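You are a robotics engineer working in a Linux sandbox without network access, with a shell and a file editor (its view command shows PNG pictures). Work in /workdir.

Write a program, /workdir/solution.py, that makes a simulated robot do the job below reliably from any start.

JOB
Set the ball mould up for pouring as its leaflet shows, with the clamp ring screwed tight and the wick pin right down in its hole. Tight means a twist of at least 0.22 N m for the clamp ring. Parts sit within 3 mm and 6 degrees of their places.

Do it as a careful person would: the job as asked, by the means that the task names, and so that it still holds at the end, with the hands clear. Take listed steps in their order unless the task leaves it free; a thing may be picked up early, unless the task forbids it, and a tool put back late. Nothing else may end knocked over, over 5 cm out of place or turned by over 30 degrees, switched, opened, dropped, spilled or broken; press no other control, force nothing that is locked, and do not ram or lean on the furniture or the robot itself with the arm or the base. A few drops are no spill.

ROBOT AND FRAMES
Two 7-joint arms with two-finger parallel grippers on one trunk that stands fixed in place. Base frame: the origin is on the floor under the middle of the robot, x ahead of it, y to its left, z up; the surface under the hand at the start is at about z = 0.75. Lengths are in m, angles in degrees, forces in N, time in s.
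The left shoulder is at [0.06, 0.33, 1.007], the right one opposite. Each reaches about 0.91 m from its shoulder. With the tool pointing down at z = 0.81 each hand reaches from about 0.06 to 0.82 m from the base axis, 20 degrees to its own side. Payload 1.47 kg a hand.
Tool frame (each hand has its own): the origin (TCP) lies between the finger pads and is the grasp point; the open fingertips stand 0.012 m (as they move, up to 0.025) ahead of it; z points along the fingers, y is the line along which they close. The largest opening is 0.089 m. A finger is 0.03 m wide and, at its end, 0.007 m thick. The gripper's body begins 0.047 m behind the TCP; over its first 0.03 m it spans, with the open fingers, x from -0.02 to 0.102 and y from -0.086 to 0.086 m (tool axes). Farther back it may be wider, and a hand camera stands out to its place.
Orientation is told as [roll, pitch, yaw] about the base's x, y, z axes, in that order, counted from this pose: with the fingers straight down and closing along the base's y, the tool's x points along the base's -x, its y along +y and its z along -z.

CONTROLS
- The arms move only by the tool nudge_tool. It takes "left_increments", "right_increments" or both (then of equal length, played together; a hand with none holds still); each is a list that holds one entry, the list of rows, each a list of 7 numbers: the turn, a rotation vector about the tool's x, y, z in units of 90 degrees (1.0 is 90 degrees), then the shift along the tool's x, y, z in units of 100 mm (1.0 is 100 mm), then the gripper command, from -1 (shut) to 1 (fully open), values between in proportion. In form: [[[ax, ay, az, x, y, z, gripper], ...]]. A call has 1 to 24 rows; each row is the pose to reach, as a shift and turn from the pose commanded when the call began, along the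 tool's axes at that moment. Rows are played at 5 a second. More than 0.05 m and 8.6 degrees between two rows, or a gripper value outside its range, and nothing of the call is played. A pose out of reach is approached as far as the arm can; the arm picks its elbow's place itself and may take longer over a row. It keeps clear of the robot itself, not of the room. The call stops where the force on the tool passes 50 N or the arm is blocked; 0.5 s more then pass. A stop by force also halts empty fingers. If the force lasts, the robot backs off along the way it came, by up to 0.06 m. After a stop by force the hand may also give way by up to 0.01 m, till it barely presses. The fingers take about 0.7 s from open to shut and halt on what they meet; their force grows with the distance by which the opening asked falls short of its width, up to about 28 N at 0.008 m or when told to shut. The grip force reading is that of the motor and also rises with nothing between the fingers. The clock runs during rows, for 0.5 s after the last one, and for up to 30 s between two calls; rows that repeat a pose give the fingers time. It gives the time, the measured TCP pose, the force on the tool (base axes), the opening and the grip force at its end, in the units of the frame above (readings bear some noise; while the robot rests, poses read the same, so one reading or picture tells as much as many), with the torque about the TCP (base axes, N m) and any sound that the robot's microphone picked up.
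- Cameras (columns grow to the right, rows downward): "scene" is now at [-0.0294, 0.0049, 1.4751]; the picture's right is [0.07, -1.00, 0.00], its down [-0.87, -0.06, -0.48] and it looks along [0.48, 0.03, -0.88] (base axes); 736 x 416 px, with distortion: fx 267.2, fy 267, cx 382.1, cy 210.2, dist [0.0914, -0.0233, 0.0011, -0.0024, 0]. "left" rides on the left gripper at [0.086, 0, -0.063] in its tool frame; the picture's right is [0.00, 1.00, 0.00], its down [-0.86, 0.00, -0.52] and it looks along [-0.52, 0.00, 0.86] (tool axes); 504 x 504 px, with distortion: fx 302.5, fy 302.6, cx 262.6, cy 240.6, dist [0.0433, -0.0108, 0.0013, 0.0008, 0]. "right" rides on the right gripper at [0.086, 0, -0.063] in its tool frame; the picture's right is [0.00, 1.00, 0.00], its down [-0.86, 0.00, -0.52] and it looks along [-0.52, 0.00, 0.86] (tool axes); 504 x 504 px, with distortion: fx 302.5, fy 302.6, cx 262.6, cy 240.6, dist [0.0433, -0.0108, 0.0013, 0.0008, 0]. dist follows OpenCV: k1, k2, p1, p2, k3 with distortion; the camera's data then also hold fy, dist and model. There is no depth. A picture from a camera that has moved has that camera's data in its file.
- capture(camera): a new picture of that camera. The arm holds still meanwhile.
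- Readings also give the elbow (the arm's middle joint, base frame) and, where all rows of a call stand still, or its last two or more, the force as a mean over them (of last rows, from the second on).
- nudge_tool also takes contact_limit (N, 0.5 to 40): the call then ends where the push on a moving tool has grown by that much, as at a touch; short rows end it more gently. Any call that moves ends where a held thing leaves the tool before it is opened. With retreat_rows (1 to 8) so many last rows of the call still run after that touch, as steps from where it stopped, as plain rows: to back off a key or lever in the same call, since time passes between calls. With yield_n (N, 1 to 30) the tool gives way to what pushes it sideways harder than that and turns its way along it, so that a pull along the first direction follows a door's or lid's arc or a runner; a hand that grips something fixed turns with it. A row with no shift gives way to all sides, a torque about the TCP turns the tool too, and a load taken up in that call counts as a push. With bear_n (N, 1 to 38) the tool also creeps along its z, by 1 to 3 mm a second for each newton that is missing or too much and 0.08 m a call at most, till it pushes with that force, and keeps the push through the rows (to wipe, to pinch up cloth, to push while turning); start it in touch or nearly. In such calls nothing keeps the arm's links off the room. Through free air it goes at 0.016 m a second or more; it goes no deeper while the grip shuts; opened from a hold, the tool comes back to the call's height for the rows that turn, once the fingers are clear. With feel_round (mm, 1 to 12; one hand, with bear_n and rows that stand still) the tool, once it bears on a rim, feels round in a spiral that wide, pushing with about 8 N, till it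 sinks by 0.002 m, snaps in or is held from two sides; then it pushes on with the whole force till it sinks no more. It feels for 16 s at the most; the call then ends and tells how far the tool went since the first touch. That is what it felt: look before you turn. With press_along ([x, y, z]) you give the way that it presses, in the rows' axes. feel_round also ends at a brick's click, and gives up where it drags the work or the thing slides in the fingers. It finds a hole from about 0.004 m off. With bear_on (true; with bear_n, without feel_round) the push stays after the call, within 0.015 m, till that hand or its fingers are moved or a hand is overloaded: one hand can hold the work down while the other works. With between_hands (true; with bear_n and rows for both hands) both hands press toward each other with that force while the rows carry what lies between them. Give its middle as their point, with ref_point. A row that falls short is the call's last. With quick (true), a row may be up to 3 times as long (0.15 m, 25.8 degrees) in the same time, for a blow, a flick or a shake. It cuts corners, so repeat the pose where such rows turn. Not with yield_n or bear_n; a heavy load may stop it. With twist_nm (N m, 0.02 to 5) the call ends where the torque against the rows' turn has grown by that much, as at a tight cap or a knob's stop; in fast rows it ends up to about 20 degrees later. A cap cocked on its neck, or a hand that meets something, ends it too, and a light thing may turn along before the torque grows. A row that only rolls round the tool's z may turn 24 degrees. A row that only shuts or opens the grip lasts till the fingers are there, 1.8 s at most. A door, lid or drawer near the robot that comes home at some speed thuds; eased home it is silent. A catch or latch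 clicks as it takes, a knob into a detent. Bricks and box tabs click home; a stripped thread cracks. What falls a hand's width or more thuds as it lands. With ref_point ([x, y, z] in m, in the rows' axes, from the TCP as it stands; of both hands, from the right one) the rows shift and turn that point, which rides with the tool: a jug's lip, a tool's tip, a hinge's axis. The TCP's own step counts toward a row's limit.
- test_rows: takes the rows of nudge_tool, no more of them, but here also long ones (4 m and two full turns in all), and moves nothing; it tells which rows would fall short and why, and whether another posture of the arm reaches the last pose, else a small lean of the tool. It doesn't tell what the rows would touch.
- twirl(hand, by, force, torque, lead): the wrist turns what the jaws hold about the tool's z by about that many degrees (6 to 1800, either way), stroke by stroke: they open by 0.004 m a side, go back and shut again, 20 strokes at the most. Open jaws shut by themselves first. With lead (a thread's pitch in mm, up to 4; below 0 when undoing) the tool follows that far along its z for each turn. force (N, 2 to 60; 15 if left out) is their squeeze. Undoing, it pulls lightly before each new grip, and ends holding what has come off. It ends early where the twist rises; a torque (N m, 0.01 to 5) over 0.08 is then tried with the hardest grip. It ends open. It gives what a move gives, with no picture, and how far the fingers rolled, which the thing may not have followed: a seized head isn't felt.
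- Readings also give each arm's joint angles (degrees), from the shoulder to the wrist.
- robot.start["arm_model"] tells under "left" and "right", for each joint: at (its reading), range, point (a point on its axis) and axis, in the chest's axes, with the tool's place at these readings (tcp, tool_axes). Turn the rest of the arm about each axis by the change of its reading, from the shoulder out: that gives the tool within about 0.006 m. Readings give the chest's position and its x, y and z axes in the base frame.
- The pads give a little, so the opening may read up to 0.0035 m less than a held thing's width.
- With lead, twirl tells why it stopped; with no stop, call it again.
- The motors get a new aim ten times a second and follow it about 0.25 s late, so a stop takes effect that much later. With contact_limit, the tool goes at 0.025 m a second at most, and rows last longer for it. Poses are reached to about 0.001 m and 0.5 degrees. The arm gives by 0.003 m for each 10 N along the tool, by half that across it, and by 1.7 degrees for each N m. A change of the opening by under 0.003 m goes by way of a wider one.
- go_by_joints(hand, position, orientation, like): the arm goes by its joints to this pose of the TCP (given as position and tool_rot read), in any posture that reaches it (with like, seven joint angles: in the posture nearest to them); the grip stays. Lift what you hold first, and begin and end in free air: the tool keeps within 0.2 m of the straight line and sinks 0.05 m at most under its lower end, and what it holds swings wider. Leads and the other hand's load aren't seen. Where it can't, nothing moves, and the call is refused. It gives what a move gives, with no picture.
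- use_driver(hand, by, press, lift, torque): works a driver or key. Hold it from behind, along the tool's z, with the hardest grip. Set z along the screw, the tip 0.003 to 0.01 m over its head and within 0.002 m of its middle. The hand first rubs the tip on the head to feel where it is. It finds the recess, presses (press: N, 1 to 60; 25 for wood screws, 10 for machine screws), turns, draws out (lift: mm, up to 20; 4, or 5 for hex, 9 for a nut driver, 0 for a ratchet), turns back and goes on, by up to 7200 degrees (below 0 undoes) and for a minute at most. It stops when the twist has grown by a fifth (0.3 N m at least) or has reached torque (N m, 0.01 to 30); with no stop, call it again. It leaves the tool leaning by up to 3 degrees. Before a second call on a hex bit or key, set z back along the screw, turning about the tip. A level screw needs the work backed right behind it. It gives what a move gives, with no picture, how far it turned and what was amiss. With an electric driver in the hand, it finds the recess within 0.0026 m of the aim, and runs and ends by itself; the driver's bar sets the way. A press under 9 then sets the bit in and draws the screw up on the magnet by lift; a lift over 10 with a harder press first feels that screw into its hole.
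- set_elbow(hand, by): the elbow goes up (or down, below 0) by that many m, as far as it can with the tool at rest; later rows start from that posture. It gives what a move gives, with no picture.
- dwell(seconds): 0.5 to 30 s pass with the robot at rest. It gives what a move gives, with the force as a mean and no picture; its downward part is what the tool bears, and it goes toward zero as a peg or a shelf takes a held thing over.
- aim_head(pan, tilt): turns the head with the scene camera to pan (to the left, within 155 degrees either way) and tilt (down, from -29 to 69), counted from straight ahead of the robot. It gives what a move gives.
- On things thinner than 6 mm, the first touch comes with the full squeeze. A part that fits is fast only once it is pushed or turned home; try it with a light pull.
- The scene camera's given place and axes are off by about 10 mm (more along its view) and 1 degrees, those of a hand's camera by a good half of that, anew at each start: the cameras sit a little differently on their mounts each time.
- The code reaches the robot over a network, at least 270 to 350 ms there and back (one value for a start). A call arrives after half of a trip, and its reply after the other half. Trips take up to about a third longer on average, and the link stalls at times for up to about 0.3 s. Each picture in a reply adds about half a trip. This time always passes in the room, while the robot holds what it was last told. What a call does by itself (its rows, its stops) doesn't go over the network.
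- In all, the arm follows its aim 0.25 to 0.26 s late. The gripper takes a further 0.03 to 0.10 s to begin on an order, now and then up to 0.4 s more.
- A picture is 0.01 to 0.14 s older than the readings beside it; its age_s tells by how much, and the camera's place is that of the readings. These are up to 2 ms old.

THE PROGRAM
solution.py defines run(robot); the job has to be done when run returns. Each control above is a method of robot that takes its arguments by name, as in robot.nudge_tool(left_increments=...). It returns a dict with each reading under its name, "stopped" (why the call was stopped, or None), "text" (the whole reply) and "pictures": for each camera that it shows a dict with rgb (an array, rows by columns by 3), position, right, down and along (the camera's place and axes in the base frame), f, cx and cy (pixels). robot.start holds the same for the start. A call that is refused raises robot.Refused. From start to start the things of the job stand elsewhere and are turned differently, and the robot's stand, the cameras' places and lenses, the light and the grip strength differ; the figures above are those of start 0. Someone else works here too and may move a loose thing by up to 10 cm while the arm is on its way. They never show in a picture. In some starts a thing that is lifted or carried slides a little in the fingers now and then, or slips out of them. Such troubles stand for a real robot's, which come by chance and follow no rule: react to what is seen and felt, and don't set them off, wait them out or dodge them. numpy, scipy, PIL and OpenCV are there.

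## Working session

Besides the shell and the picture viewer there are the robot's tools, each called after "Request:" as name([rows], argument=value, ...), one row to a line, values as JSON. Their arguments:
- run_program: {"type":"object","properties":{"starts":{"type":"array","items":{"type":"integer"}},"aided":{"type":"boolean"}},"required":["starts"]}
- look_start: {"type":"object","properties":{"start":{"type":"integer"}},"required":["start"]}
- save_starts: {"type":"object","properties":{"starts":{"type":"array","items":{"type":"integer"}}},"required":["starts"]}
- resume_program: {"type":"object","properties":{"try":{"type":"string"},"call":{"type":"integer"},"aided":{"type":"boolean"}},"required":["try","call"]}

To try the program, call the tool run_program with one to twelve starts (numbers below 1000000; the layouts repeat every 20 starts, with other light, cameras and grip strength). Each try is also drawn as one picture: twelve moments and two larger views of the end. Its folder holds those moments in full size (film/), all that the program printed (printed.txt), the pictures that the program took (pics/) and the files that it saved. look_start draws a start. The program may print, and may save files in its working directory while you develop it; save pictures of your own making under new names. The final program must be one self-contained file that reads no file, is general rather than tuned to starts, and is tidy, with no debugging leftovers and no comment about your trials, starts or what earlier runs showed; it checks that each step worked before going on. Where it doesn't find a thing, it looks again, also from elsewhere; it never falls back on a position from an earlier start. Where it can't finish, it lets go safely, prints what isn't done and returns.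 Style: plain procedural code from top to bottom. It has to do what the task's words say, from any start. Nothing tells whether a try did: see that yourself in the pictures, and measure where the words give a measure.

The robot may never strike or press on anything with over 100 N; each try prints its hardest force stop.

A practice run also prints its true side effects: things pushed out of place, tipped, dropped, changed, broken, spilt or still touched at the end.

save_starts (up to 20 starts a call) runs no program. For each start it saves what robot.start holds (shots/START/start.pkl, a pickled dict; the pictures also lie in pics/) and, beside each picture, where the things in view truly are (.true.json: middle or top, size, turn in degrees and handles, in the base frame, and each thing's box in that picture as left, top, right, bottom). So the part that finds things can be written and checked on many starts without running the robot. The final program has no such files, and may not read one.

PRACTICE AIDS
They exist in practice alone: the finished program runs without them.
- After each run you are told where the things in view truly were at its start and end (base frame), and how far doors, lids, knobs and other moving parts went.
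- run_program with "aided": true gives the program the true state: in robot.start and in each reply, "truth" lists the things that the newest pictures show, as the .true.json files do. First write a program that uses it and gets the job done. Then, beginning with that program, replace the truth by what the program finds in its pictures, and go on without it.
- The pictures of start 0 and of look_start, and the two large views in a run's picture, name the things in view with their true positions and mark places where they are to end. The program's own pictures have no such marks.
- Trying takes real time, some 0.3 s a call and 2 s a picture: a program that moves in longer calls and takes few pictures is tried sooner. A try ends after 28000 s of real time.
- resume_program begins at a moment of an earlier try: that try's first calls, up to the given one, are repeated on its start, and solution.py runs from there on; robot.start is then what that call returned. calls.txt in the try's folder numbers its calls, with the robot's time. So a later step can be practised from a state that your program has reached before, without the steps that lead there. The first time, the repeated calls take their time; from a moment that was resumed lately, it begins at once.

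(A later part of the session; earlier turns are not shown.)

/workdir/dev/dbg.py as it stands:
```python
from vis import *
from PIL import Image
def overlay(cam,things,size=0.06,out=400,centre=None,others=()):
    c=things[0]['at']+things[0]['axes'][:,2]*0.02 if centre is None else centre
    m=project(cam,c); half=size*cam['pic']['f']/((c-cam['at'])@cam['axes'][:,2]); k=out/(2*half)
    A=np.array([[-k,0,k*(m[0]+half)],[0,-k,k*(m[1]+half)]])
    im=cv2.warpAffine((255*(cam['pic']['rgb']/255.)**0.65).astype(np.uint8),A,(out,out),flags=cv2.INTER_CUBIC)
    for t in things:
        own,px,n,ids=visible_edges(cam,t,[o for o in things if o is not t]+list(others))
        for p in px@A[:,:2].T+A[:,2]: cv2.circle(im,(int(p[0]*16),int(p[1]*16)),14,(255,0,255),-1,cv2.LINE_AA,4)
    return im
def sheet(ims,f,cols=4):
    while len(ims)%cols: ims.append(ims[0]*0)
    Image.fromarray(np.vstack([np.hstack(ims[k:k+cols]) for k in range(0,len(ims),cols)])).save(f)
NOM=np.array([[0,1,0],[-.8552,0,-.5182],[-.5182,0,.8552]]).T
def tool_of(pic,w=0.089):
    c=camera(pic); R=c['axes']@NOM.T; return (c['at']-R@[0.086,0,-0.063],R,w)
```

```bash
cd /workdir/dev; cat hand.py mot.py plan.py
```

```text
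def fit_in_hand(cam, thing, frame):
    """Where a held part is, given where it was gripped: it may have slid down or tilted between the pads.
    Returns the part and the share of its outline that the picture bears out."""
    pivot = PARTS['pin' if thing['name'] == 'head' else thing['name']]['pivot']
    slides = np.array([(x, 0, z) for x in range(-6, 7) for z in range(-6, 7)]) @ frame.T / 1000
    slides = np.concatenate([slides, slides - UP * 0.013])
    sideways = np.linalg.norm(slides[:, :2], axis=1)
    tried = []
    for sway in np.radians(np.arange(-12, 13, 3)):
        for tilt in np.radians(np.arange(-24, 25, 3)):
            tilted = moved(thing, np.array([0, 0, 0, sway, tilt, 0]), frame, pivot)
            scores = edge_scores(tilted, [cam], slides) - 12 * sideways - 0.1 * math.hypot(sway, tilt)
            tried.append((scores.max(), dict(tilted, at=tilted['at'] + slides[scores.argmax()])))
    guesses = [(thing, (0.0001, 0.0002, 0.0002, 0.0005, 0.0005, 0), 0.08)]
    guesses += [(guess, (0.0002, 0.0002, 0.002, 0.01, 0.02, 0), 0.0) for _, guess in sorted(tried, key=lambda entry: -entry[0])[:3]]
    fits = []
    for guess, sigma, bonus in guesses:
        x, support = adjust(lambda x: [(cam, moved(guess, x, frame, pivot), ())], sigma, (2.5, 1.5, 1.0))
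        fits.append((support + bonus, moved(guess, x, frame, pivot), support))
    _, found, support = max(fits, key=lambda entry: entry[0])
    return (found if differs(found, thing) else thing), support


def differs(thing, other, by=0.0025):
    return np.linalg.norm(thing['at'] - other['at']) > by or thing['axes'][:, 2] @ other['axes'][:, 2] < math.cos(math.radians(2.5))


def shaft_evidence(cam, points, side):
    """From 0 to 1 for each point: how much the picture shows a thin bar running through it."""
    img = np.log(cv2.GaussianBlur(cam['pic']['rgb'].astype(np.float32), (0, 0), 0.7) + 25)
    strip = [sample(img, project(cam, points + side * across / 1000)) for across in (-4.0, -2.8, -0.8, 0, 0.8, 2.8, 4.0)]
    inner = np.minimum(*(np.linalg.norm(np.array(strip[2:5]) - strip[k], axis=-1).mean(0) for k in (1, 5)))
    outer = (np.linalg.norm(strip[0] - strip[1], axis=-1) + np.linalg.norm(strip[6] - strip[5], axis=-1)) / 2
    bar = np.maximum(inner - 1.5 * outer - 0.6 * np.linalg.norm(strip[1] - strip[5], axis=-1), 0)
    return bar / (bar + 0.06)


def fit_pin(cams, pin):
    """Where the held pin is, given where it was gripped. The views and the pin are in the tool's frame."""
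    pivot, side, eye = PARTS['pin']['pivot'], np.array([0.0, 1.0, 0.0]), cams[0]['at']
    head, ray = middle_of(pin), unit(middle_of(pin) - eye)
    across = unit(np.cross(side, ray))
    across *= np.sign(across @ (pin['at'] - head))
    angles = np.radians(np.arange(14, 80, 0.25))[:, None]
    ends = head + pivot * (np.cos(angles) * ray + np.sin(angles) * across)
    rays = unit(ends - eye)
    along = np.arctan2(rays @ across, rays @ ray)
    grade = along / math.atan2((pin['at'] - eye) @ across, (pin['at'] - eye) @ ray)
    lines = np.array([ends + side * (near + lean * grade)[:, None] / 1000
                      for near in np.arange(-2, 2.1, 0.5) for lean in np.arange(-4, 4.1, 0.5)])
    evidence = np.mean([shaft_evidence(cam, lines, side) for cam in cams], 0)
    gain = np.cumsum((evidence - 0.27) * np.gradient(along), axis=1)
    sight = unit(lines[np.unravel_index(gain.argmax(), gain.shape)] - eye)
    best, found = -np.inf, pin
    for x in np.arange(-4, 4.1, 1) / 1000:
        for slide in np.arange(-2, 14.1, 1) / 1000:
            middle = head - pin['axes'][:, 2] * slide + np.cross(side, pin['axes'][:, 2]) * x
            depth = (middle - eye) @ sight
            tip = eye + sight * (depth + math.sqrt(max(pivot ** 2 - np.sum((middle - eye) ** 2) + depth ** 2, 0)))
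            axes = swing(pin['axes'][:, 2], middle - tip) @ pin['axes']
            guess = thing_at('head', middle - axes[:, 2] * pivot, axes)
            score = edge_scores(guess, cams, side * np.arange(-1, 1.1, 0.5)[:, None] / 1000).max() - 30 * abs(x) - 8 * abs(slide)
            if score > best:
                best, found = score, dict(guess, name='pin')
    return found if differs(found, pin, 0.004) else pin


CAMERA_AT = np.array([0.086, 0.0, -0.063])
CAMERA_AXES = np.array([[0, 1, 0], [-0.8552, 0, -0.5182], [-0.5182, 0, 0.8552]]).T
OPEN = 0.089
SIDE = {'left': 1, 'right': -1}
state = {}


def facing(yaw, pitch=0.0):
    return Rot.from_euler('yz', [pitch, yaw], degrees=True).as_matrix() @ DOWN_POSE


def tip_ahead(width):
    return 0.0254 - 0.056 * (1 - math.sqrt(1 - ((width / 2 - 0.007) / 0.058) ** 2))


def call(control, **arguments):
    """Works a control and keeps its reading; returns why it stopped, or None."""
    try:
        state['reading'] = getattr(state['robot'], control)(**arguments)
    except state['robot'].Refused as refusal:
        return f'refused: {refusal}'
    return state['reading']['stopped']


def tool(hand):
    reading = state['reading']
    axes = Rot.from_euler('xyz', reading[hand + '_tool_rot'], degrees=True).as_matrix() @ DOWN_POSE
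    return np.array(reading[hand + '_position']) + state['offset'][hand], axes


def opening(hand):
    return state['reading'][hand + '_gripper_width']


def joints(hand):
    return state['reading'][hand + '_joint angles']


def poses_along(path, step, degrees=7.5):
    poses = []
    for (at, axes), (goal, goal_axes) in zip(path, path[1:]):
        spin = Rot.from_matrix(axes.T @ goal_axes).as_rotvec()
        count = math.ceil(max(np.linalg.norm(goal - at) / step, np.degrees(np.linalg.norm(spin)) / degrees, 1e-6))
        poses += [(at + (goal - at) * t, axes @ turn(spin * t)) for t in np.arange(1, count + 1) / count]
    return poses


def row(hand, spin=(0, 0, 0), shift=(0, 0, 0)):
    return [*(float(v) / 90 for v in spin), *(float(v) * 10 for v in shift), 2 * state['grip'][hand] / OPEN - 1]


def play(hand, rows, **options):
    return not call('nudge_tool', **{hand + '_increments': [rows]}, **options)


def follow(hand, path, step, **options):
    """Goes through the poses of the path; False if something stopped the hand."""
    for _ in range(12):
        start, frame = tool(hand)
        legs = [poses_along(leg, step) for leg in zip([(start, frame), *path], path)]
        poses = [(k, pose) for k, leg in enumerate(legs) for pose in leg + leg[-1:]]
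        rows = [row(hand, Rot.from_matrix(frame.T @ axes).as_rotvec(degrees=True), (at - start) @ frame)
                for _, (at, axes) in poses[:24]]
        if not play(hand, rows, **options):
            return False
        if len(poses) <= 24:
            break
        path = path[poses[24][0]:]
    return True


def arrived(hand, at, axes, within=0.004, degrees=3.0):
    now, frame = tool(hand)
    return np.linalg.norm(now - at) < within and Rot.from_matrix(frame.T @ axes).magnitude() < math.radians(degrees)


def move(hand, at, axes=None, step=0.03, within=None, **options):
    """Goes straight to a pose, and with `within` corrects until it is that near; False if it did not get there."""
    axes = tool(hand)[1] if axes is None else axes
    for _ in range(4 if within else 1):
        if not follow(hand, [(np.array(at, float), axes)], step, **options):
            return False
        if within and arrived(hand, at, axes, within, 0.3):
            break
    return arrived(hand, at, axes)


def rise(hand, by, **options):
    return move(hand, tool(hand)[0] + UP * by, **options)


def grip(hand, width):
    state['grip'][hand] = float(np.clip(width, 0, OPEN))
    play(hand, [row(hand)] * 3)
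    return opening(hand)


def look(hand):
    pic = state['robot'].capture(camera=hand)['pictures'][hand]
    nominal = camera(pic)
    axes = nominal['axes'] @ CAMERA_AXES.T
    at = nominal['at'] - axes @ CAMERA_AT
    state['offsets'][hand].append(at - state['reading'][hand + '_position'])
    state['offset'][hand] = np.median(state['offsets'][hand], 0)
    pic['tool'] = (at, axes, opening(hand))
    return camera(pic, state['mount'][hand])


def in_tool_frame(cam):
    at, axes, width = cam['pic']['tool']
    return dict(pic=dict(cam['pic'], tool=(np.zeros(3), np.eye(3), width)), at=(cam['at'] - at) @ axes, axes=axes.T @ cam['axes'])


SHOULDER = {hand: np.array([0.06, 0.33 * side, 1.007]) for hand, side in SIDE.items()}
ARM, WRIST = 0.735, 0.265
SPARE = 0.022
READY_JOINTS = (28, 5, 0, 100, 0, 85, -150)


def cylinder_points(thing):
    r, height = np.max(SHAPES[thing['name']]['body'], 0)
    r *= 1.3 if thing['name'] == 'block' else 1
    own = [circle(r * k, z, 12)[0] for z in np.linspace(0, height, 2 + int(height / 25)) for k in (0.4, 1)]
    return thing['at'] + np.concatenate(own) @ thing['axes'].T / 1000


def stack_at(stand):
    """The stand and the parts fitted so far."""
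    return [stand] + [thing_at(name, stand['at'] + UP * PARTS[name]['seat']) for name in state['fitted']]


def stack_top():
    return max([0.045] + [PARTS[name]['seat'] + PARTS[name]['height'] for name in state['fitted']])


def obstacles(but=()):
    things = [other for name, thing in state['parts'].items() if name not in but for other in (thing, *holder(thing))]
    things += state['holders']
    if 'stand' not in but:
        things += stack_at(thing_at('stand', state['middle']))
    return np.concatenate([state['clutter'], *map(leaflet_points, state['leaflets']), *map(cylinder_points, things)])


def hand_boxes(width, load=None):
    """Boxes in the tool frame round the fingertips, the knuckles, the body with the camera, the wrist and the load."""
    tip, half = tip_ahead(width), width / 2
    boxes = [((-0.016, -half - 0.01, tip - 0.025), (0.016, half + 0.01, tip)),
             ((-0.02, -half - 0.03, -0.047), (0.02, half + 0.03, tip - 0.025)),
             ((-0.02, -0.086, -0.11), (0.102, 0.086, -0.047)),
             ((-0.05, -0.05, -0.32), (0.05, 0.05, -0.077))]
    if load:
        points = cylinder_points(load)
        boxes.append((points.min(0), points.max(0)))
    low, high = np.moveaxis(np.array(boxes), 1, 0)
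    return (low + high) / 2, (high - low) / 2


def over_table(at, axes, boxes):
    return at[2] + boxes[0] @ axes[2] - boxes[1] @ abs(axes[2]) - TABLE


def clearance(at, axes, boxes, points):
    middles, halves = boxes
    points = points[np.linalg.norm(points - at + axes[:, 2] * 0.1, axis=1) < 0.26]
    outside = abs(((points - at) @ axes)[:, None] - middles) - halves
    distance = np.linalg.norm(np.maximum(outside, 0), axis=2) + np.minimum(outside.max(2), 0)
    return distance.min(initial=over_table(at, axes, boxes)[2:4].min())


def crowding(at, axes, boxes, points):
    return (max(0.025 - clearance(at, axes, boxes, points), 0) / 0.01) ** 2


def overreach(hand, at, axes):
    return np.linalg.norm(at - axes[:, 2] * WRIST - SHOULDER[hand]) - ARM


def strain(hand, at, axes):
    over = overreach(hand, at, axes)
    return (max(over + 0.035, 0) / 0.015) ** 2 + 50 * (over > -0.003)


def heading(hand, at):
    return math.degrees(math.atan2(*(at - SHOULDER[hand])[1::-1]))


def yaw_of(axes):
    back = swing(axes[:, 2], -UP) @ axes[:, 0]
    return math.degrees(math.atan2(-back[1], -back[0]))


def roll_of(hand, at, axes):
    """How far the wrist is rolled from the end of its range, where the camera is toward the shoulder."""
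    return (SIDE[hand] * (yaw_of(axes) - heading(hand, at)) + 30) % 360 - 30


def rolled(hand, at, roll, pitch=0.0):
    return facing(heading(hand, at) + SIDE[hand] * roll, pitch)


def roll_cost(roll):
    return min(((roll - 30) / 100) ** 2, 2) + (min(roll, 0) / 15) ** 2 + (max(roll - 300, 0) / 10) ** 2


def pose_cost(hand, at, axes, boxes, points, headroom):
    return roll_cost(roll_of(hand, at, axes)) + crowding(at, axes, boxes, points) + strain(hand, at + UP * headroom, axes)


def best_roll(hand, place, pose_of, boxes, points, headroom):
    """Of the poses that differ by a turn about the vertical, the one with the most room and reach: (cost, at, axes)."""
    poses = [pose_of(rolled(hand, place, roll)) for roll in range(-20, 311, 10)]
    return min([(pose_cost(hand, *pose, boxes, points, headroom), *pose) for pose in poses], key=lambda option: option[0])


def within_reach(hand, at, axes):
    """The nearest place toward the robot where the hand reaches and keeps off the leaflets."""
    at = np.array(at, float)
    for _ in range(30):
        near = [leaflet for leaflet in state['leaflets'] if clearance(at, axes, hand_boxes(OPEN), leaflet_points(leaflet)) < 0.025]
        if near:
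            at -= near[0]['axes'][:, 0] * 0.01
        elif overreach(hand, at, axes) > -0.015:
            at += unit((SHOULDER[hand] - at) * [1, 1, 0]) * 0.01
        else:
            break
    return at


def cross(hand, at, axes, step):
    """Goes up, across and down by the lowest and straightest way that keeps clear of everything."""
    start, frame = tool(hand)
    points, boxes = obstacles(), hand_boxes(opening(hand), state['load'])
    roll = roll_of(hand, start, frame)
    roll += 360 * round((joints(hand)[6] + 175 - roll) / 360)
    yaw_by = SIDE[hand] * (roll_of(hand, at, axes) - roll) + heading(hand, at) - heading(hand, start)
    halfway = swing(-UP, frame[:, 2] + axes[:, 2]) @ facing(yaw_of(frame) + yaw_by / 2)
    inward = -unit((start + at) * [1, 1, 0])
    best, way = np.inf, None
    for lift in (0, 0.015, 0.03, 0.045, 0.06, 0.08, 0.1, 0.13, 0.16, 0.2):
        level = min(start[2], at[2]) + lift
        first, last = (np.array([p[0], p[1], max(p[2], level)]) for p in (start, at))
        for detour in (0, 0.08, 0.16):
            path = [(first, frame), ((first + last) / 2 + inward * detour, halfway), (last, axes), (at, axes)]
            cost = (lift + detour) / 0.05
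            for pose in poses_along(path[:3], 0.02, 15):
                if cost < best:
                    cost += crowding(*pose, boxes, points) + strain(hand, *pose) / 5 + 5 * (over_table(*pose, boxes).min() < 0.008)
            if cost < best:
                best, way = cost, path if detour or abs(yaw_by) > 120 else path[:1] + path[2:]
    way = [pose for pose, before in zip(way, [(start, frame), *way]) if pose[1] is not before[1] or np.any(pose[0] != before[0])]
    return follow(hand, way or [(at, axes)], step) and arrived(hand, at, axes)


def make_ready(hand):
    """Takes the arm, high over the table, into the posture that has all joints far from their limits."""
    at = np.array([0.39, 0.16 * SIDE[hand], 1.06])
    if hand not in state['parked']:
        cross(hand, at, facing(0), 0.035)
    if tool(hand)[0][2] > 1.04:
        call('go_by_joints', hand=hand, position=at.tolist(), orientation=[0.0, 0.0, 0.0], like=list(READY_JOINTS))
    state['parked'].discard(hand)


def travel(hand, at, axes, step=0.035):
    """Crosses to a pose, and sorts the arm's posture out where it has wound itself up; True if it got there."""
    there = cross(hand, at, axes, step)
    if abs(joints(hand)[0]) > (150 if state['load'] else 110) or abs(joints(hand)[4]) > 160:
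        make_ready(hand)
        there = cross(hand, at, axes, step)
    return there


def park(hand):
    if hand not in state['parked']:
        if tool(hand)[0][2] < 0.92:
            rise(hand, 0.92 - tool(hand)[0][2])
        cross(hand, np.array([0.28, 0.40 * SIDE[hand], 1.08]), facing(25 * SIDE[hand]), 0.045)
        state['parked'].add(hand)


def take_turn(hand):
    park('left' if hand == 'right' else 'right')
    if hand in state['parked']:
        make_ready(hand)
```

```bash
cd /workdir/dev; cat main.py dev.py; cat a1.py
```

```text
ORDER = ('lower', 'seal', 'upper', 'ring', 'pin')
SURVEY_VIEWS = ((-0.17, 0.13, 17), (-0.03, 0.13, 5))
CALIBRATION_VIEWS = ((20, -20, -0.08, 0.0, 0.91), (-40, 10, -0.02, -0.04, 0.90), (-40, -15, 0.0, 0.08, 0.90),
                     (95, 0, -0.07, 0.03, 0.90), (95, -20, 0.01, -0.05, 0.91))
TORQUE, RING_DOWN = 0.3, 0.036


def view_from(hand, at, axes):
    travel(hand, within_reach(hand, at, axes), axes)
    return look(hand)


def view_down(hand, x, y, z, pitch):
    axes = facing(0, pitch)
    return view_from(hand, np.array([x, y, z]) - axes @ CAMERA_AT, axes)


def find_stand():
    for pan, tilt in ((0, 56), (25, 50), (-25, 50), (0, 68), (0, 40)):
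        call('aim_head', pan=pan, tilt=tilt)
        cam = camera(state['robot'].capture(camera='scene')['pictures']['scene'])
        middle = spot_stand(cam)
        if middle is not None:
            state.update(middle=middle, leaflets=find_leaflets([cam], middle))
            return
    raise RuntimeError('the blue stand was not found')


def calibrate_hand(hand):
    """Finds how the hand's camera sits, and where this arm sees the stand. Returns the pictures taken."""
    take_turn(hand)
    side, (x, y, _) = SIDE[hand], state['middle']
    pics = [view_down(hand, x + dx, y + dy * side, 1.10, pitch)['pic'] for dx, dy, pitch in SURVEY_VIEWS]
    for shift in (0.0, 0.02):
        close = [view_from(hand, [x + dx - shift, y + dy * side, z + shift], facing(yaw * side, pitch))['pic']
                 for yaw, pitch, dx, dy, z in CALIBRATION_VIEWS]
        pics += close
        found = calibrate(close, state['middle'])
        if found and found[2] > 0.5:
            state['mount'][hand], state['stand'][hand], _ = found
            state['middle'] = np.array([*found[1]['at'][:2], TABLE])
            return pics
    return []


def survey():
    """Finds the stand, the leaflets, the parts and whatever else is on the table."""
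    for hand in SIDE:
        park(hand)
    find_stand()
    cams = [camera(pic, state['mount'][hand]) for hand in SIDE for pic in calibrate_hand(hand)]
    if not cams:
        raise RuntimeError('the stand could not be measured')
    middle = state['middle']
    near = find_leaflets(cams, middle)
    state['leaflets'] = near + [leaflet for leaflet in state['leaflets']
                                if all(np.linalg.norm(leaflet['at'] - other['at']) > 0.3 for other in near)]
    for name in ORDER:
        thing, merit = find_upright(name, cams, middle, [middle], state['leaflets'])
        if merit > SURE:
            state['parts'][name] = thing
    known = [thing_at('stand', middle), *state['parts'].values()]
    state['spots'], state['clutter'] = map_table(cams, middle, state['leaflets'], known)


def off_stand(point):
    return np.linalg.norm(point[:2] - state['middle'][:2])


def seated(thing):
    name, height = thing['name'], thing['at'][2] - TABLE
    lowest = RING_DOWN if name == 'ring' else PARTS[name]['seat']
    return (lowest - 0.002 < height < PARTS[name]['seat'] + 0.0025 and tilt_of(thing) < 6
            and off_stand(middle_of(thing)) < (0.008 if name == 'pin' else 0.004))


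def nearer_hands(at):
    return sorted(state['stand'], key=lambda hand: max(np.linalg.norm(at - SHOULDER[hand]), 0.66) + 0.02 * (hand in state['parked']))


def examine(name, spot):
    """Looks closely at a spot from three sides; returns the part if it is there."""
    hand = nearer_hands(spot)[0]
    take_turn(hand)
    above = np.array([*spot[:2], TABLE + 0.175])
    cams = [view_from(hand, above + rolled(hand, spot, roll)[:, 0] * 0.02, rolled(hand, spot, roll)) for roll in (10, 70, 130)]
    stack = stack_at(state['stand'][hand])
    if off_stand(spot) < 0.01:
        thing, merit = find_on_stand(name, cams, stack)
        if merit > 0.55 and seated(thing):
            return thing
    else:
        thing, merit = find_upright(name, cams, spot, taken_places(name), state['leaflets'])
    other, other_merit = find_any_way(name, cams, spot, stack)
    if other_merit > merit + 0.08:
        thing, merit = other, other_merit
    return thing if merit > SURE else None


def taken_places(name):
    return [state['middle']] + [middle_of(thing) for other, thing in state['parts'].items() if other != name]


def likely_spots(name):
    """Yields spots where a part may be: first round its last place, then all over the working area."""
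    part, middle = PARTS[name], state['middle']
    last = state['last'].get(name, middle)
    if name in state['last'] and off_stand(last) < 0.06:
        yield middle
    rounds = [(nearer_hands(last)[0], last, 1.03, ((-0.08, 0.06), (-0.08, -0.06), (0.0, 0.0)))]
    rounds += [(hand, middle + [0, 0.16 * SIDE[hand], 0], 1.08, ((-0.27, -0.1), (-0.27, 0.12), (-0.05, 0.12), (-0.05, -0.1)))
               for hand in nearer_hands(last)]
    for hand, around, z, offsets in rounds:
        take_turn(hand)
        cams = [view_down(hand, around[0] + dx, around[1] + dy, z, 12) for dx, dy in offsets]
        taken = taken_places(name)
        thing, merit = find_upright(name, cams, around, taken, state['leaflets'])
        if merit > SURE:
            yield middle_of(thing)
        spots = blobs(name, cams, around, part['blob'][0] if name != 'seal' else 0.008, taken, state['leaflets'])
        for _, spot in sorted(spots, key=lambda entry: np.linalg.norm(entry[1][:2] - last[:2]) - entry[0])[:3]:
            yield spot
        yield middle


def search(name):
    for _ in range(2):
        examined = []
        for spot in likely_spots(name):
            if all(np.linalg.norm(spot[:2] - other[:2]) > 0.025 for other in examined):
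                examined.append(spot)
                thing = examine(name, spot)
                if thing:
                    state['parts'][name] = thing
                    return
    raise RuntimeError(f"the {PARTS[name]['title']} was not found")


def grasp_point(thing, axes):
    """Where the TCP goes to grip a part with these tool axes, and how much of the grip's depth the table takes away."""
    part, axis = PARTS[thing['name']], thing['axes'][:, 2]
    depth = part['pivot'] - part['hold'] if axes[:, 2] @ axis < -0.85 else 0.01
    tips = thing['at'] + axis * part['pivot'] + axes[:, 2] * depth
    corner = tips[2] - 0.015 * abs(axes[2, 0]) - (part['width'] + SPARE) / 2 * abs(axes[2, 1])
    lost = max(TABLE + 0.001 - corner, 0) / -axes[2, 2]
    return tips - axes[:, 2] * (lost + tip_ahead(part['width'])), lost


def choose_grasp(thing):
    """The hand, its axes, and whether the part can go from that grip straight into the stand."""
    name, axis = thing['name'], thing['axes'][:, 2]
    part, lean = PARTS[name], Rot.from_euler('yz', [math.radians(tilt_of(thing)), math.atan2(axis[1], axis[0])]).as_matrix()
    standing = tilt_of(thing) < 8 and off_stand(middle_of(thing)) > 0.04
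    boxes, points = hand_boxes(part['width'] + SPARE), obstacles([name, 'stand'] if off_stand(middle_of(thing)) < 0.03 else [name])
    band = state['middle'] + UP * (part['seat'] + part['pivot'])
    options = []
    for hand in state['stand']:
        for pitch in range(-36, 181, 12):
            grips = [lean @ facing(yaw, pitch) for yaw in range(0, 360, 10)]
            grips = [axes for axes in grips if axes[2, 2] < -0.79]
            if not grips:
                continue
            onward = 15 + (max(pitch - 55, 0) / 15) ** 2 + 30 * (name == 'pin')
            straight_in = np.inf
            if -12 <= pitch <= 96 if name == 'pin' else -12 <= pitch <= 0 and standing:
                tipped = facing(0).T @ facing(0, pitch)
                straight_in = best_roll(hand, band, lambda axes: (band - axes @ tipped[:, 2] * 0.015, axes @ tipped), boxes,
                                        obstacles([name, 'stand']), stack_top() + 0.015 - part['seat'])[0] - min(pitch, 0) / 4
            for axes in grips:
                at, lost = grasp_point(thing, axes)
                cost = pose_cost(hand, at, axes, boxes, points, 0.07) + min(onward, straight_in) + 0.3 * (hand in state['parked'])
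                cost += 10 * (1 + axes[2, 2]) + abs(pitch) / 100 + lost / 0.002
                cost += sum(4 for failed in state['failed'] if failed[:2] == (name, hand) and np.trace(failed[2].T @ axes) > 2.6)
                options.append((cost, hand, axes, straight_in < onward))
    return min(options, key=lambda option: option[0])[1:]


def held(hand, load=None):
    at, axes = tool(hand)
    load = load or state['load']
    return thing_at(load['name'], at + axes @ load['at'], axes @ load['axes'])


def in_hand(hand, thing):
    at, axes = tool(hand)
    return thing_at(thing['name'], (thing['at'] - at) @ axes, axes.T @ thing['axes'])


def holding(hand):
    return opening(hand) > state['grip'][hand] + 0.004


def upright_pose(foot, axes):
    """The tool pose near these axes that stands the load upright with its foot at this place."""
    load = state['load']
    axes = swing(axes @ load['axes'][:, 2], UP) @ axes
    return foot - axes @ load['at'], axes


def way_out(thing, at, axes):
    """How far the hand has to go back for its fingertips to be clear of a part."""
    return max(((at - body_points(thing)) @ axes[:, 2]).max() + 0.035, 0.01)


def pick(hand, thing, axes):
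    """Comes up to the part, looking at each stage whether it is still there, and grips it."""
    part, back = PARTS[thing['name']], -axes[:, 2]
    at = grasp_point(thing, axes)[0]
    out = way_out(thing, at, axes)
    travel(hand, within_reach(hand, at + back * (out + 0.05), axes), axes)
    grip(hand, part['width'] + SPARE)
    there = True
    for short, within in ((out, 0.002), (0.0, 0.002), (0.0, 0.0006)):
        if there:
            thing, support = settle(thing, [look(hand)], 0.009)
            there = support > 0.22 and move(hand, grasp_point(thing, axes)[0] + back * short, axes, 0.02, within, contact_limit=5)
    if there and abs(grip(hand, part['narrow'] - 0.012) - part['width'] + 0.001) < 0.004:
        load = in_hand(hand, thing)
        band = (load['at'] + load['axes'][:, 2] * part['pivot']) * [1, 0, 1]
        load['axes'] = swing(load['axes'][:, 2], load['axes'][:, 2] * [1, 0, 1]) @ load['axes']
        load['at'] = band - load['axes'][:, 2] * part['pivot']
        state.update(load=load, gripped=load)
        return True
    grip(hand, part['width'] + SPARE)
    move(hand, tool(hand)[0] + back * (way_out(thing, *tool(hand)) + 0.02))
    grip(hand, OPEN)
    return False


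def lift(hand):
    """Draws the load straight up until it is clear of the stand, its holder or the table."""
    thing = held(hand)
    below = stack_top() if off_stand(middle_of(thing)) < 0.05 else 0.034 * (thing['name'] == 'pin')
    rise(hand, max(TABLE + below - body_points(thing)[:, 2].min(), 0.005) + 0.012, step=0.01)


def plain_spots(hand, hover, axes):
    """Three places beside the stand where the camera sees the pin's tip against the bare table."""
    at, axes = upright_pose(hover, axes)
    sight, points = unit(hover - at - axes @ CAMERA_AT), obstacles()

    def merit(spot):
        behind = points - spot
        behind = behind[behind @ sight > 0]
        room = (np.linalg.norm(np.cross(behind, sight), axis=1) / (1 + 6 * behind @ sight)).min(initial=1.0)
        pose = at + spot - hover, axes
        return 100 * min(room, 0.02) - 10 * np.linalg.norm(spot - hover) - strain(hand, *pose) - crowding(*pose, hand_boxes(0.012), points)

    spots = sorted(hover + lattice(0.1, 0.02), key=merit)
    chosen = [spots.pop()]
    while len(chosen) < 3:
        spot = spots.pop()
        if all(np.linalg.norm(spot - other) > 0.025 for other in chosen):
            chosen.append(spot)
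    return chosen


def see_load(hand, hover, axes):
    """Brings the load near the stand and finds how it sits in the fingers; None if that is not clear."""
    if state['load']['name'] == 'pin':
        cams = []
        for spot in plain_spots(hand, hover, axes):
            if not travel(hand, *upright_pose(spot, axes), 0.025) or not holding(hand):
                return None
            cams.append(in_tool_frame(look(hand)))
        return fit_pin(cams, state['gripped'])
    if not travel(hand, *upright_pose(hover, axes), 0.025) or not holding(hand):
        return None
    thing, support = fit_in_hand(look(hand), held(hand, state['gripped']), tool(hand)[1])
    return in_hand(hand, thing) if support > 0.33 else None


def hover_over(hand):
    """Brings the load upright over the stand. Returns the tool's axes, or None if that failed."""
    name, stand = state['load']['name'], state['stand'][hand]['at']
    seat, hover = stand + UP * PARTS[name]['seat'], stand + UP * (stack_top() + 0.014)
    axes = best_roll(hand, stand, lambda axes: upright_pose(seat, axes), hand_boxes(opening(hand) + SPARE),
                     obstacles(['stand']), hover[2] - seat[2])[2]
    for _ in range(4):
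        load, expected = see_load(hand, hover, axes), state['load']
        if not load:
            return None
        state['load'] = load
        if not differs(load, expected, 0.004):
            return axes if move(hand, *upright_pose(hover, axes), 0.02, 0.001) and holding(hand) else None
    return None


def lower_in(hand):
    """Lowers the load into its seat; True if it got down to it."""
    name, stand = state['load']['name'], state['stand'][hand]['at']
    part = PARTS[name]

    def down():
        return held(hand)['at'][2] - stand[2] < part['seat'] + part['drop']

    for attempt in range(4 if name == 'pin' else 2):
        axes = hover_over(hand)
        if axes is not None and move(hand, *upright_pose(stand + UP * (part['entry'] + 0.003), axes), 0.005, 0.0005, contact_limit=5):
            move(hand, *upright_pose(stand + UP * (part['seat'] - 0.006), axes), 0.004, contact_limit=5)
            if holding(hand) and attempt and not down():
                play(hand, [row(hand)] * 4, bear_n=8, feel_round=3, press_along=(-tool(hand)[1][2]).tolist())
            if holding(hand) and down() and (name != 'pin' or head_upright(hand)):
                return True
        if not holding(hand):
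            break
        lift(hand)
    return False


def head_upright(hand):
    """A pin that has missed the funnel is pushed aslant in the fingers."""
    return tilt_of(fit_in_hand(look(hand), dict(held(hand), name='head'), tool(hand)[1])[0]) < 12


def set_down(hand):
    """Puts the load on a free spot of the table, as near upright as the hand can bring it."""
    load, points = state['load'], obstacles()
    pitch = math.degrees(math.atan2(load['axes'][0, 2], -load['axes'][2, 2]))
    pitch = 0 if load['name'] == 'pin' and pitch > 45 else min(pitch + 360 * (pitch < -90), 55)
    tipped, own = facing(0).T @ facing(0, pitch), body_points(load)

    def spot_cost(spot):
        room = np.linalg.norm(points[:, :2] - spot[:2], axis=1).min()
        return (max(0.08 - room, 0) / 0.012) ** 2 + off_stand(spot) / 0.1 + strain(hand, spot + UP * 0.1, facing(0))

    def pose_of(spot, axes):
        points = own @ (axes @ tipped).T
        return spot - [*points.mean(0)[:2], points[:, 2].min()], axes @ tipped

    _, at, axes = min([best_roll(hand, spot, lambda axes: pose_of(spot, axes), hand_boxes(opening(hand) + SPARE), points, 0.03)
                       for spot in sorted(state['spots'], key=spot_cost)[:3]], key=lambda option: option[0])
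    travel(hand, at + UP * 0.03, axes, 0.025)
    if holding(hand):
        move(hand, tool(hand)[0] - UP * (body_points(held(hand))[:, 2].min() - TABLE + 0.015), step=0.004, contact_limit=4)


def let_go(hand):
    """Opens the fingers where they are and draws the hand back."""
    thing, (at, axes) = held(hand), tool(hand)
    grip(hand, PARTS[thing['name']]['width'] + 0.016)
    state['load'], state['last'][thing['name']] = None, middle_of(thing)
    clear = at - axes[:, 2] * (way_out(thing, at, axes) + 0.01) + UP * 0.004
    higher = np.array([*clear[:2], max(clear[2], TABLE + stack_top() + 0.04)])
    follow(hand, [(at + UP * 0.003, axes), (clear, axes), (higher, axes)], 0.015)
    grip(hand, OPEN)


def transfer(thing):
    """Takes a part to its seat or, if it lies badly or will not go in, to a better place on the table."""
    name = thing['name']
    hand, axes, straight_in = choose_grasp(thing)
    take_turn(hand)
    picked = pick(hand, thing, axes)
    del state['parts'][name]
    state['last'][name] = middle_of(thing)
    state['holders'] += holder(thing)
    if not picked:
        state['failed'].append((name, hand, axes))
        return
    state['unchecked'] = True
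    lift(hand)
    if holding(hand) and not (straight_in and lower_in(hand)) and holding(hand):
        set_down(hand)
    let_go(hand)


def turn_ring(ring, by):
    """Turns the ring on its thread; True if the twist rose to the torque."""
    hand = nearer_hands(state['middle'])[0]
    take_turn(hand)
    stand, gap = state['stand'][hand]['at'], PARTS['ring']['width'] + 0.016
    axes = rolled(hand, stand, 30)
    at = grasp_point(thing_at('ring', [*stand[:2], ring['at'][2] + 0.002]), axes)[0]
    travel(hand, at + UP * 0.06, axes)
    grip(hand, gap)
    stopped = None
    if move(hand, at, axes, 0.02, 0.0005, contact_limit=5):
        for _ in range(3 if by > 0 else 1):
            stopped = stopped or call('twirl', hand=hand, by=by, force=20, torque=TORQUE, lead=math.copysign(2, by))
    grip(hand, gap)
    rise(hand, 0.92 - tool(hand)[0][2], step=0.015)
    grip(hand, OPEN)
    return 'torque' in (stopped or '')


def assemble():
    """Fits the parts in their order. A part counts as fitted once it has been seen in its seat."""
    twisted = False
    for _ in range(40):
        if len(state['fitted']) == len(ORDER):
            return
        name = ORDER[len(state['fitted'])]
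        if name not in state['parts']:
            search(name)
        thing = state['parts'][name]
        if not seated(thing):
            twisted = False
            if state['unchecked'] and off_stand(middle_of(thing)) > 0.05 and name not in ('lower', 'pin'):
                state['last'][state['fitted'].pop()] = state['middle']
                state['unchecked'] = False
            else:
                transfer(thing)
            continue
        del state['parts'][name]
        state['last'][name], state['unchecked'] = state['middle'], False
        if name != 'ring' or twisted and thing['at'][2] < TABLE + RING_DOWN + 0.002:
            state['fitted'].append(name)
        elif twisted:
            turn_ring(thing, -360)
            twisted = False
        else:
            twisted = turn_ring(thing, 1440)
    raise RuntimeError('too many attempts')


def run(robot):
    state.update(robot=robot, reading=robot.start, grip={hand: OPEN for hand in SIDE}, parked=set(),
                 mount={hand: np.zeros(6) for hand in SIDE}, offset={hand: np.zeros(3) for hand in SIDE},
                 offsets={hand: [] for hand in SIDE}, middle=np.zeros(3), stand={}, leaflets=[], clutter=np.zeros((0, 3)),
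                 parts={}, last={}, holders=[], failed=[], fitted=[], unchecked=False, load=None)
    try:
        survey()
        assemble()
    except RuntimeError as trouble:
        print(f'Stopped: {trouble}.')
    for hand in SIDE:
        park(hand)
    undone = [PARTS[name]['title'] for name in ORDER if name not in state['fitted']]
    print('Not fitted: ' + ', '.join(undone) if undone else 'The mould is set up.')


# ---- dev layer
import pickle, time, sys, traceback
np.set_printoptions(suppress=True, linewidth=170, precision=1)
LOG, OUT = [], []
NM = {'lower': 'lower mould half', 'upper': 'upper mould half', 'seal': 'mould seal', 'ring': 'clamp ring', 'pin': 'wick pin'}
CUR = {'calls': 0, 'truth': {}}
def say(*a, loud=False):
    line = '%.0f #%d ' % (state['reading']['time_s'], CUR['calls']) + ' '.join(('%.2f' % v if isinstance(v, (float, np.floating)) else str(v)) for v in a)
    OUT.append(line)
    if loud: print(line)
def tru(name):
    t = CUR['truth'].get(NM.get(name))
    return 'TRUE %s tilt %s' % (np.array(t['centre']) * 1e3, t['tilt']) if t else ''
def ctr(t):
    if not t: return 'NONE'
    n = 'pin' if t['name'] == 'head' else t['name']
    return '%s c%s tilt %.1f' % (t['name'], (t['at'] + t['axes'][:, 2] * PARTS[n]['height'] / 2) * 1e3, tilt_of(t))
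def callers():
    return [f.name for f in traceback.extract_stack()[::-1] if f.name not in ('g', 'callers', 'watch', '<lambda>', '<listcomp>', 'call', 'play', 'follow', 'look')]
REL = {}
def watch(k, a, r):
    for t in r.get('truth') or []: CUR['truth'][t['name']] = t
    if not state['load'] or k != 'nudge_tool' or 'let_go' in callers():
        if not state['load']: REL.clear()
        return
    h = 'left' if 'left_increments' in a else 'right'
    for t in r.get('truth') or []:
        if t['name'] == NM[state['load']['name']]:
            ax = Rot.from_euler('xyz', r[h + '_tool_rot'], degrees=True).as_matrix() @ DOWN_POSE
            rel = (np.array(t['centre']) - r[h + '_position']) @ ax * 1e3
            if 'rel' in REL and np.linalg.norm(rel - REL['rel']) > 2.8:
                say('  REL', t['name'], REL['rel'], REL['tilt'], '->', rel, t['tilt'], 'w', r[h + '_gripper_width'] * 1e3, callers()[:3], loud=True)
            REL.update(rel=rel, tilt=t['tilt'])
class Proxy:
    def __init__(self, robot): self._r = robot; self.start = robot.start; self.Refused = robot.Refused
    def __getattr__(self, k):
        f = getattr(self._r, k)
        def g(**a):
            CUR['calls'] += 1
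            try: r = f(**a)
            except self.Refused as e:
                say('REFUSED', k, e, callers()[:3], loud=True); raise
            watch(k, a, r)
            h = a.get('hand') or ('left' if 'left_increments' in a else 'right')
            if k == 'capture':
                cam = a['camera']; p = r['pictures'][cam]
                LOG.append(dict(tag=' '.join(callers()[:2]), hand=cam, pic=dict(p), things=[], truth=r.get('truth'), load=state['load'], t=state['reading']['time_s'], fitted=list(state['fitted']),
                                reading={k: v for k, v in state['reading'].items() if k not in ('pictures', 'truth', 'text')}))
            elif k in ('twirl', 'go_by_joints') or 'feel_round' in a or r.get('stopped'):
                say('  ', k, 'feel' * ('feel_round' in a), h, callers()[:2], np.array(r[h + '_position']) * 1e3, r[h + '_tool_rot'], 'F', r[h + '_contact_force'], 'w', r[h + '_gripper_width'] * 1e3, '|', str(r['stopped'])[:150].split('; the commanded')[0].split('hand): ')[-1], r.get('fingers rolled', ''),
                    np.round(r[h + '_joint angles']) if k == 'go_by_joints' else '', loud=bool(r['stopped']) and 'asked' not in r['stopped'] and 'sank' not in r['stopped'])
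            return r
        return g
def wrap(name, after=None, before=None):
    f = globals()[name]
    def g(*a, **k):
        b = before(*a, **k) if before else None
        r = f(*a, **k)
        if after: after(r, b, *a, **k)
        return r
    globals()[name] = g
def a_look(r, b, hand):
    LOG[-1]['mount'] = state['mount'][hand]; LOG[-1]['pic']['tool'] = r['pic']['tool']
    if state['load']: LOG[-1]['things'] = [held(hand)]
def a_settle(r, b, thing, cams, reach):
    if 'find_upright' not in callers():
        LOG[-1]['things'] = [r[0]]; say('  settle', ctr(r[0]), r[1], tru(thing['name']))
def a_see(r, b, h, *a):
    if r: LOG[-1]['things'] = [held(h, r)]
    say('  see', ctr(r and held(h, r)), 'was', ctr(held(h)), tru(state['load']['name']), loud=not r or differs(r, state['load'], 0.004))
def a_examine(r, b, name, spot):
    for L in LOG[-3:]: L.update(things=[r] if r else [], name=name, spot=spot)
    say('  examine', spot[:2] * 1e3, ctr(r), tru(name), loud=not r or not seated(r))
wrap('look', a_look); wrap('settle', a_settle); wrap('see_load', a_see); wrap('examine', a_examine)
for fn in ('find_upright', 'find_on_stand', 'find_any_way'):
    wrap(fn, lambda r, b, name, *a, fn=fn: say('    ' + fn, ctr(r[0]), r[1], tru(name)))
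wrap('fit_in_hand', lambda r, b, *a: say('    in hand', ctr(r[0]), r[1]))
wrap('find_leaflets', lambda r, b, *a: say('  leaflets', [(l['at'][:2] * 1e3, round(math.degrees(math.atan2(l['axes'][1, 0], l['axes'][0, 0])))) for l in r]))
wrap('calibrate', lambda r, b, *a: say('  cal', r and (r[0] * 1e3, r[1]['at'] * 1e3, round(r[2], 2))))
wrap('choose_grasp', lambda r, b, t: say('GRASP', t['name'], r[0], Rot.from_matrix(r[1] @ DOWN_POSE).as_euler('xyz', degrees=True), r[2], loud=not r[2] or r[1][2, 2] > -0.995))
wrap('pick', lambda r, b, h, t, a: r or say('PICK FAILED', t['name'], loud=True))
wrap('head_upright', lambda r, b, h: say('  head upright', r, tru('pin'), loud=not r))
wrap('lower_in', lambda r, b, h: r or say('LOWER_IN FAILED', state['load']['name'], opening(h) * 1e3, loud=True))
wrap('set_down', lambda r, b, h: say('SET DOWN', ctr(held(h)), tru(state['load']['name']), state['reading'][h + '_tool_rot'], loud=True))
wrap('cross', lambda r, b, h, at, ax, s: (r and abs(joints(h)[0]) < 110) or say('  cross', r, h, callers()[1:4], at * 1e3, (tool(h)[0] - at) * 1e3, np.round(joints(h)), loud=not r))
TROUBLE = None
_run = run
def run(robot):
    try:
        if TROUBLE: TROUBLE(robot)
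        _run(Proxy(robot))
    except Exception:
        traceback.print_exc(file=sys.stdout)
    finally:
        pickle.dump(dict(log=LOG, state={k: v for k, v in state.items() if k not in ('robot', 'reading')}), open('log.pkl', 'wb'))
        open('trace.txt', 'w').write('\n'.join(OUT) + '\n')
import sys,pickle,glob,time
from dbg import *
exec(open('find.py').read()); exec(open('hand.py').read())
np.set_printoptions(suppress=True,linewidth=170,precision=1)
NM = {'lower': 'lower mould half', 'upper': 'upper mould half', 'seal': 'mould seal', 'ring': 'clamp ring', 'pin': 'wick pin'}
print(cube(0.002,0.002).shape,np.unique(cube(0.002,0.002),axis=0).shape)
for run in sorted(glob.glob('../runs/01[012]_*/log.pkl')):
    d=pickle.load(open(run,'rb'))
    Ls=[L for L in d['log'] if L['load'] and L['load']['name']=='pin']
    for L in Ls:
        if 'funnel' in L['tag']:
            cam=camera(L['pic'],L['mount']); at,frame,w=L['pic']['tool']; ld=L['load']
            t=thing_at('head',at+frame@ld['at'],frame@ld['axes'])
            p,s=fit_in_hand(cam,t,frame)
            print(run[8:19],int(L['t']),'%.1f %.2f'%(tilt_of(p),s),[x['tilt'] for x in L['truth'] if x['name']=='wick pin'])
for run,name,t0,t1 in (('010_start2','lower',138,144),('010_start2','lower',286,295),('010_start9','seal',168,175),('012_start18','upper',480,520),('012_start20','upper',405,423)):
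    d=pickle.load(open(f'../runs/{run}/log.pkl','rb'))
    Ls=[L for L in d['log'] if t0<=L['t']<=t1]
    tr=[x for L in Ls for x in L['truth'] if x['name']==NM[name]][-1]
    spot=np.array(tr['centre'])+[0.01,-0.008,0]
    if run=='012_start20': spot=d['state']['middle']
    cams=best_views([camera(L['pic'],L['mount']) for L in Ls],spot,3); t=time.time()
    st=d['state']['stand'][Ls[0]['hand']]
    stack=[st]+[thing_at(n,st['at']+UP*PARTS[n]['seat']) for n in ('lower','seal','upper')[:('lower','seal','upper').index(name)]]
    p,m=find_any_way(name,cams,spot,stack)
    print(run,name,len(cams),(p['at']+p['axes'][:,2]*PARTS[name]['height']/2)*1e3,'%.0f %.2f'%(tilt_of(p),m),'true',tr['centre'],tr['tilt'],'%.0fs'%(time.time()-t))
```

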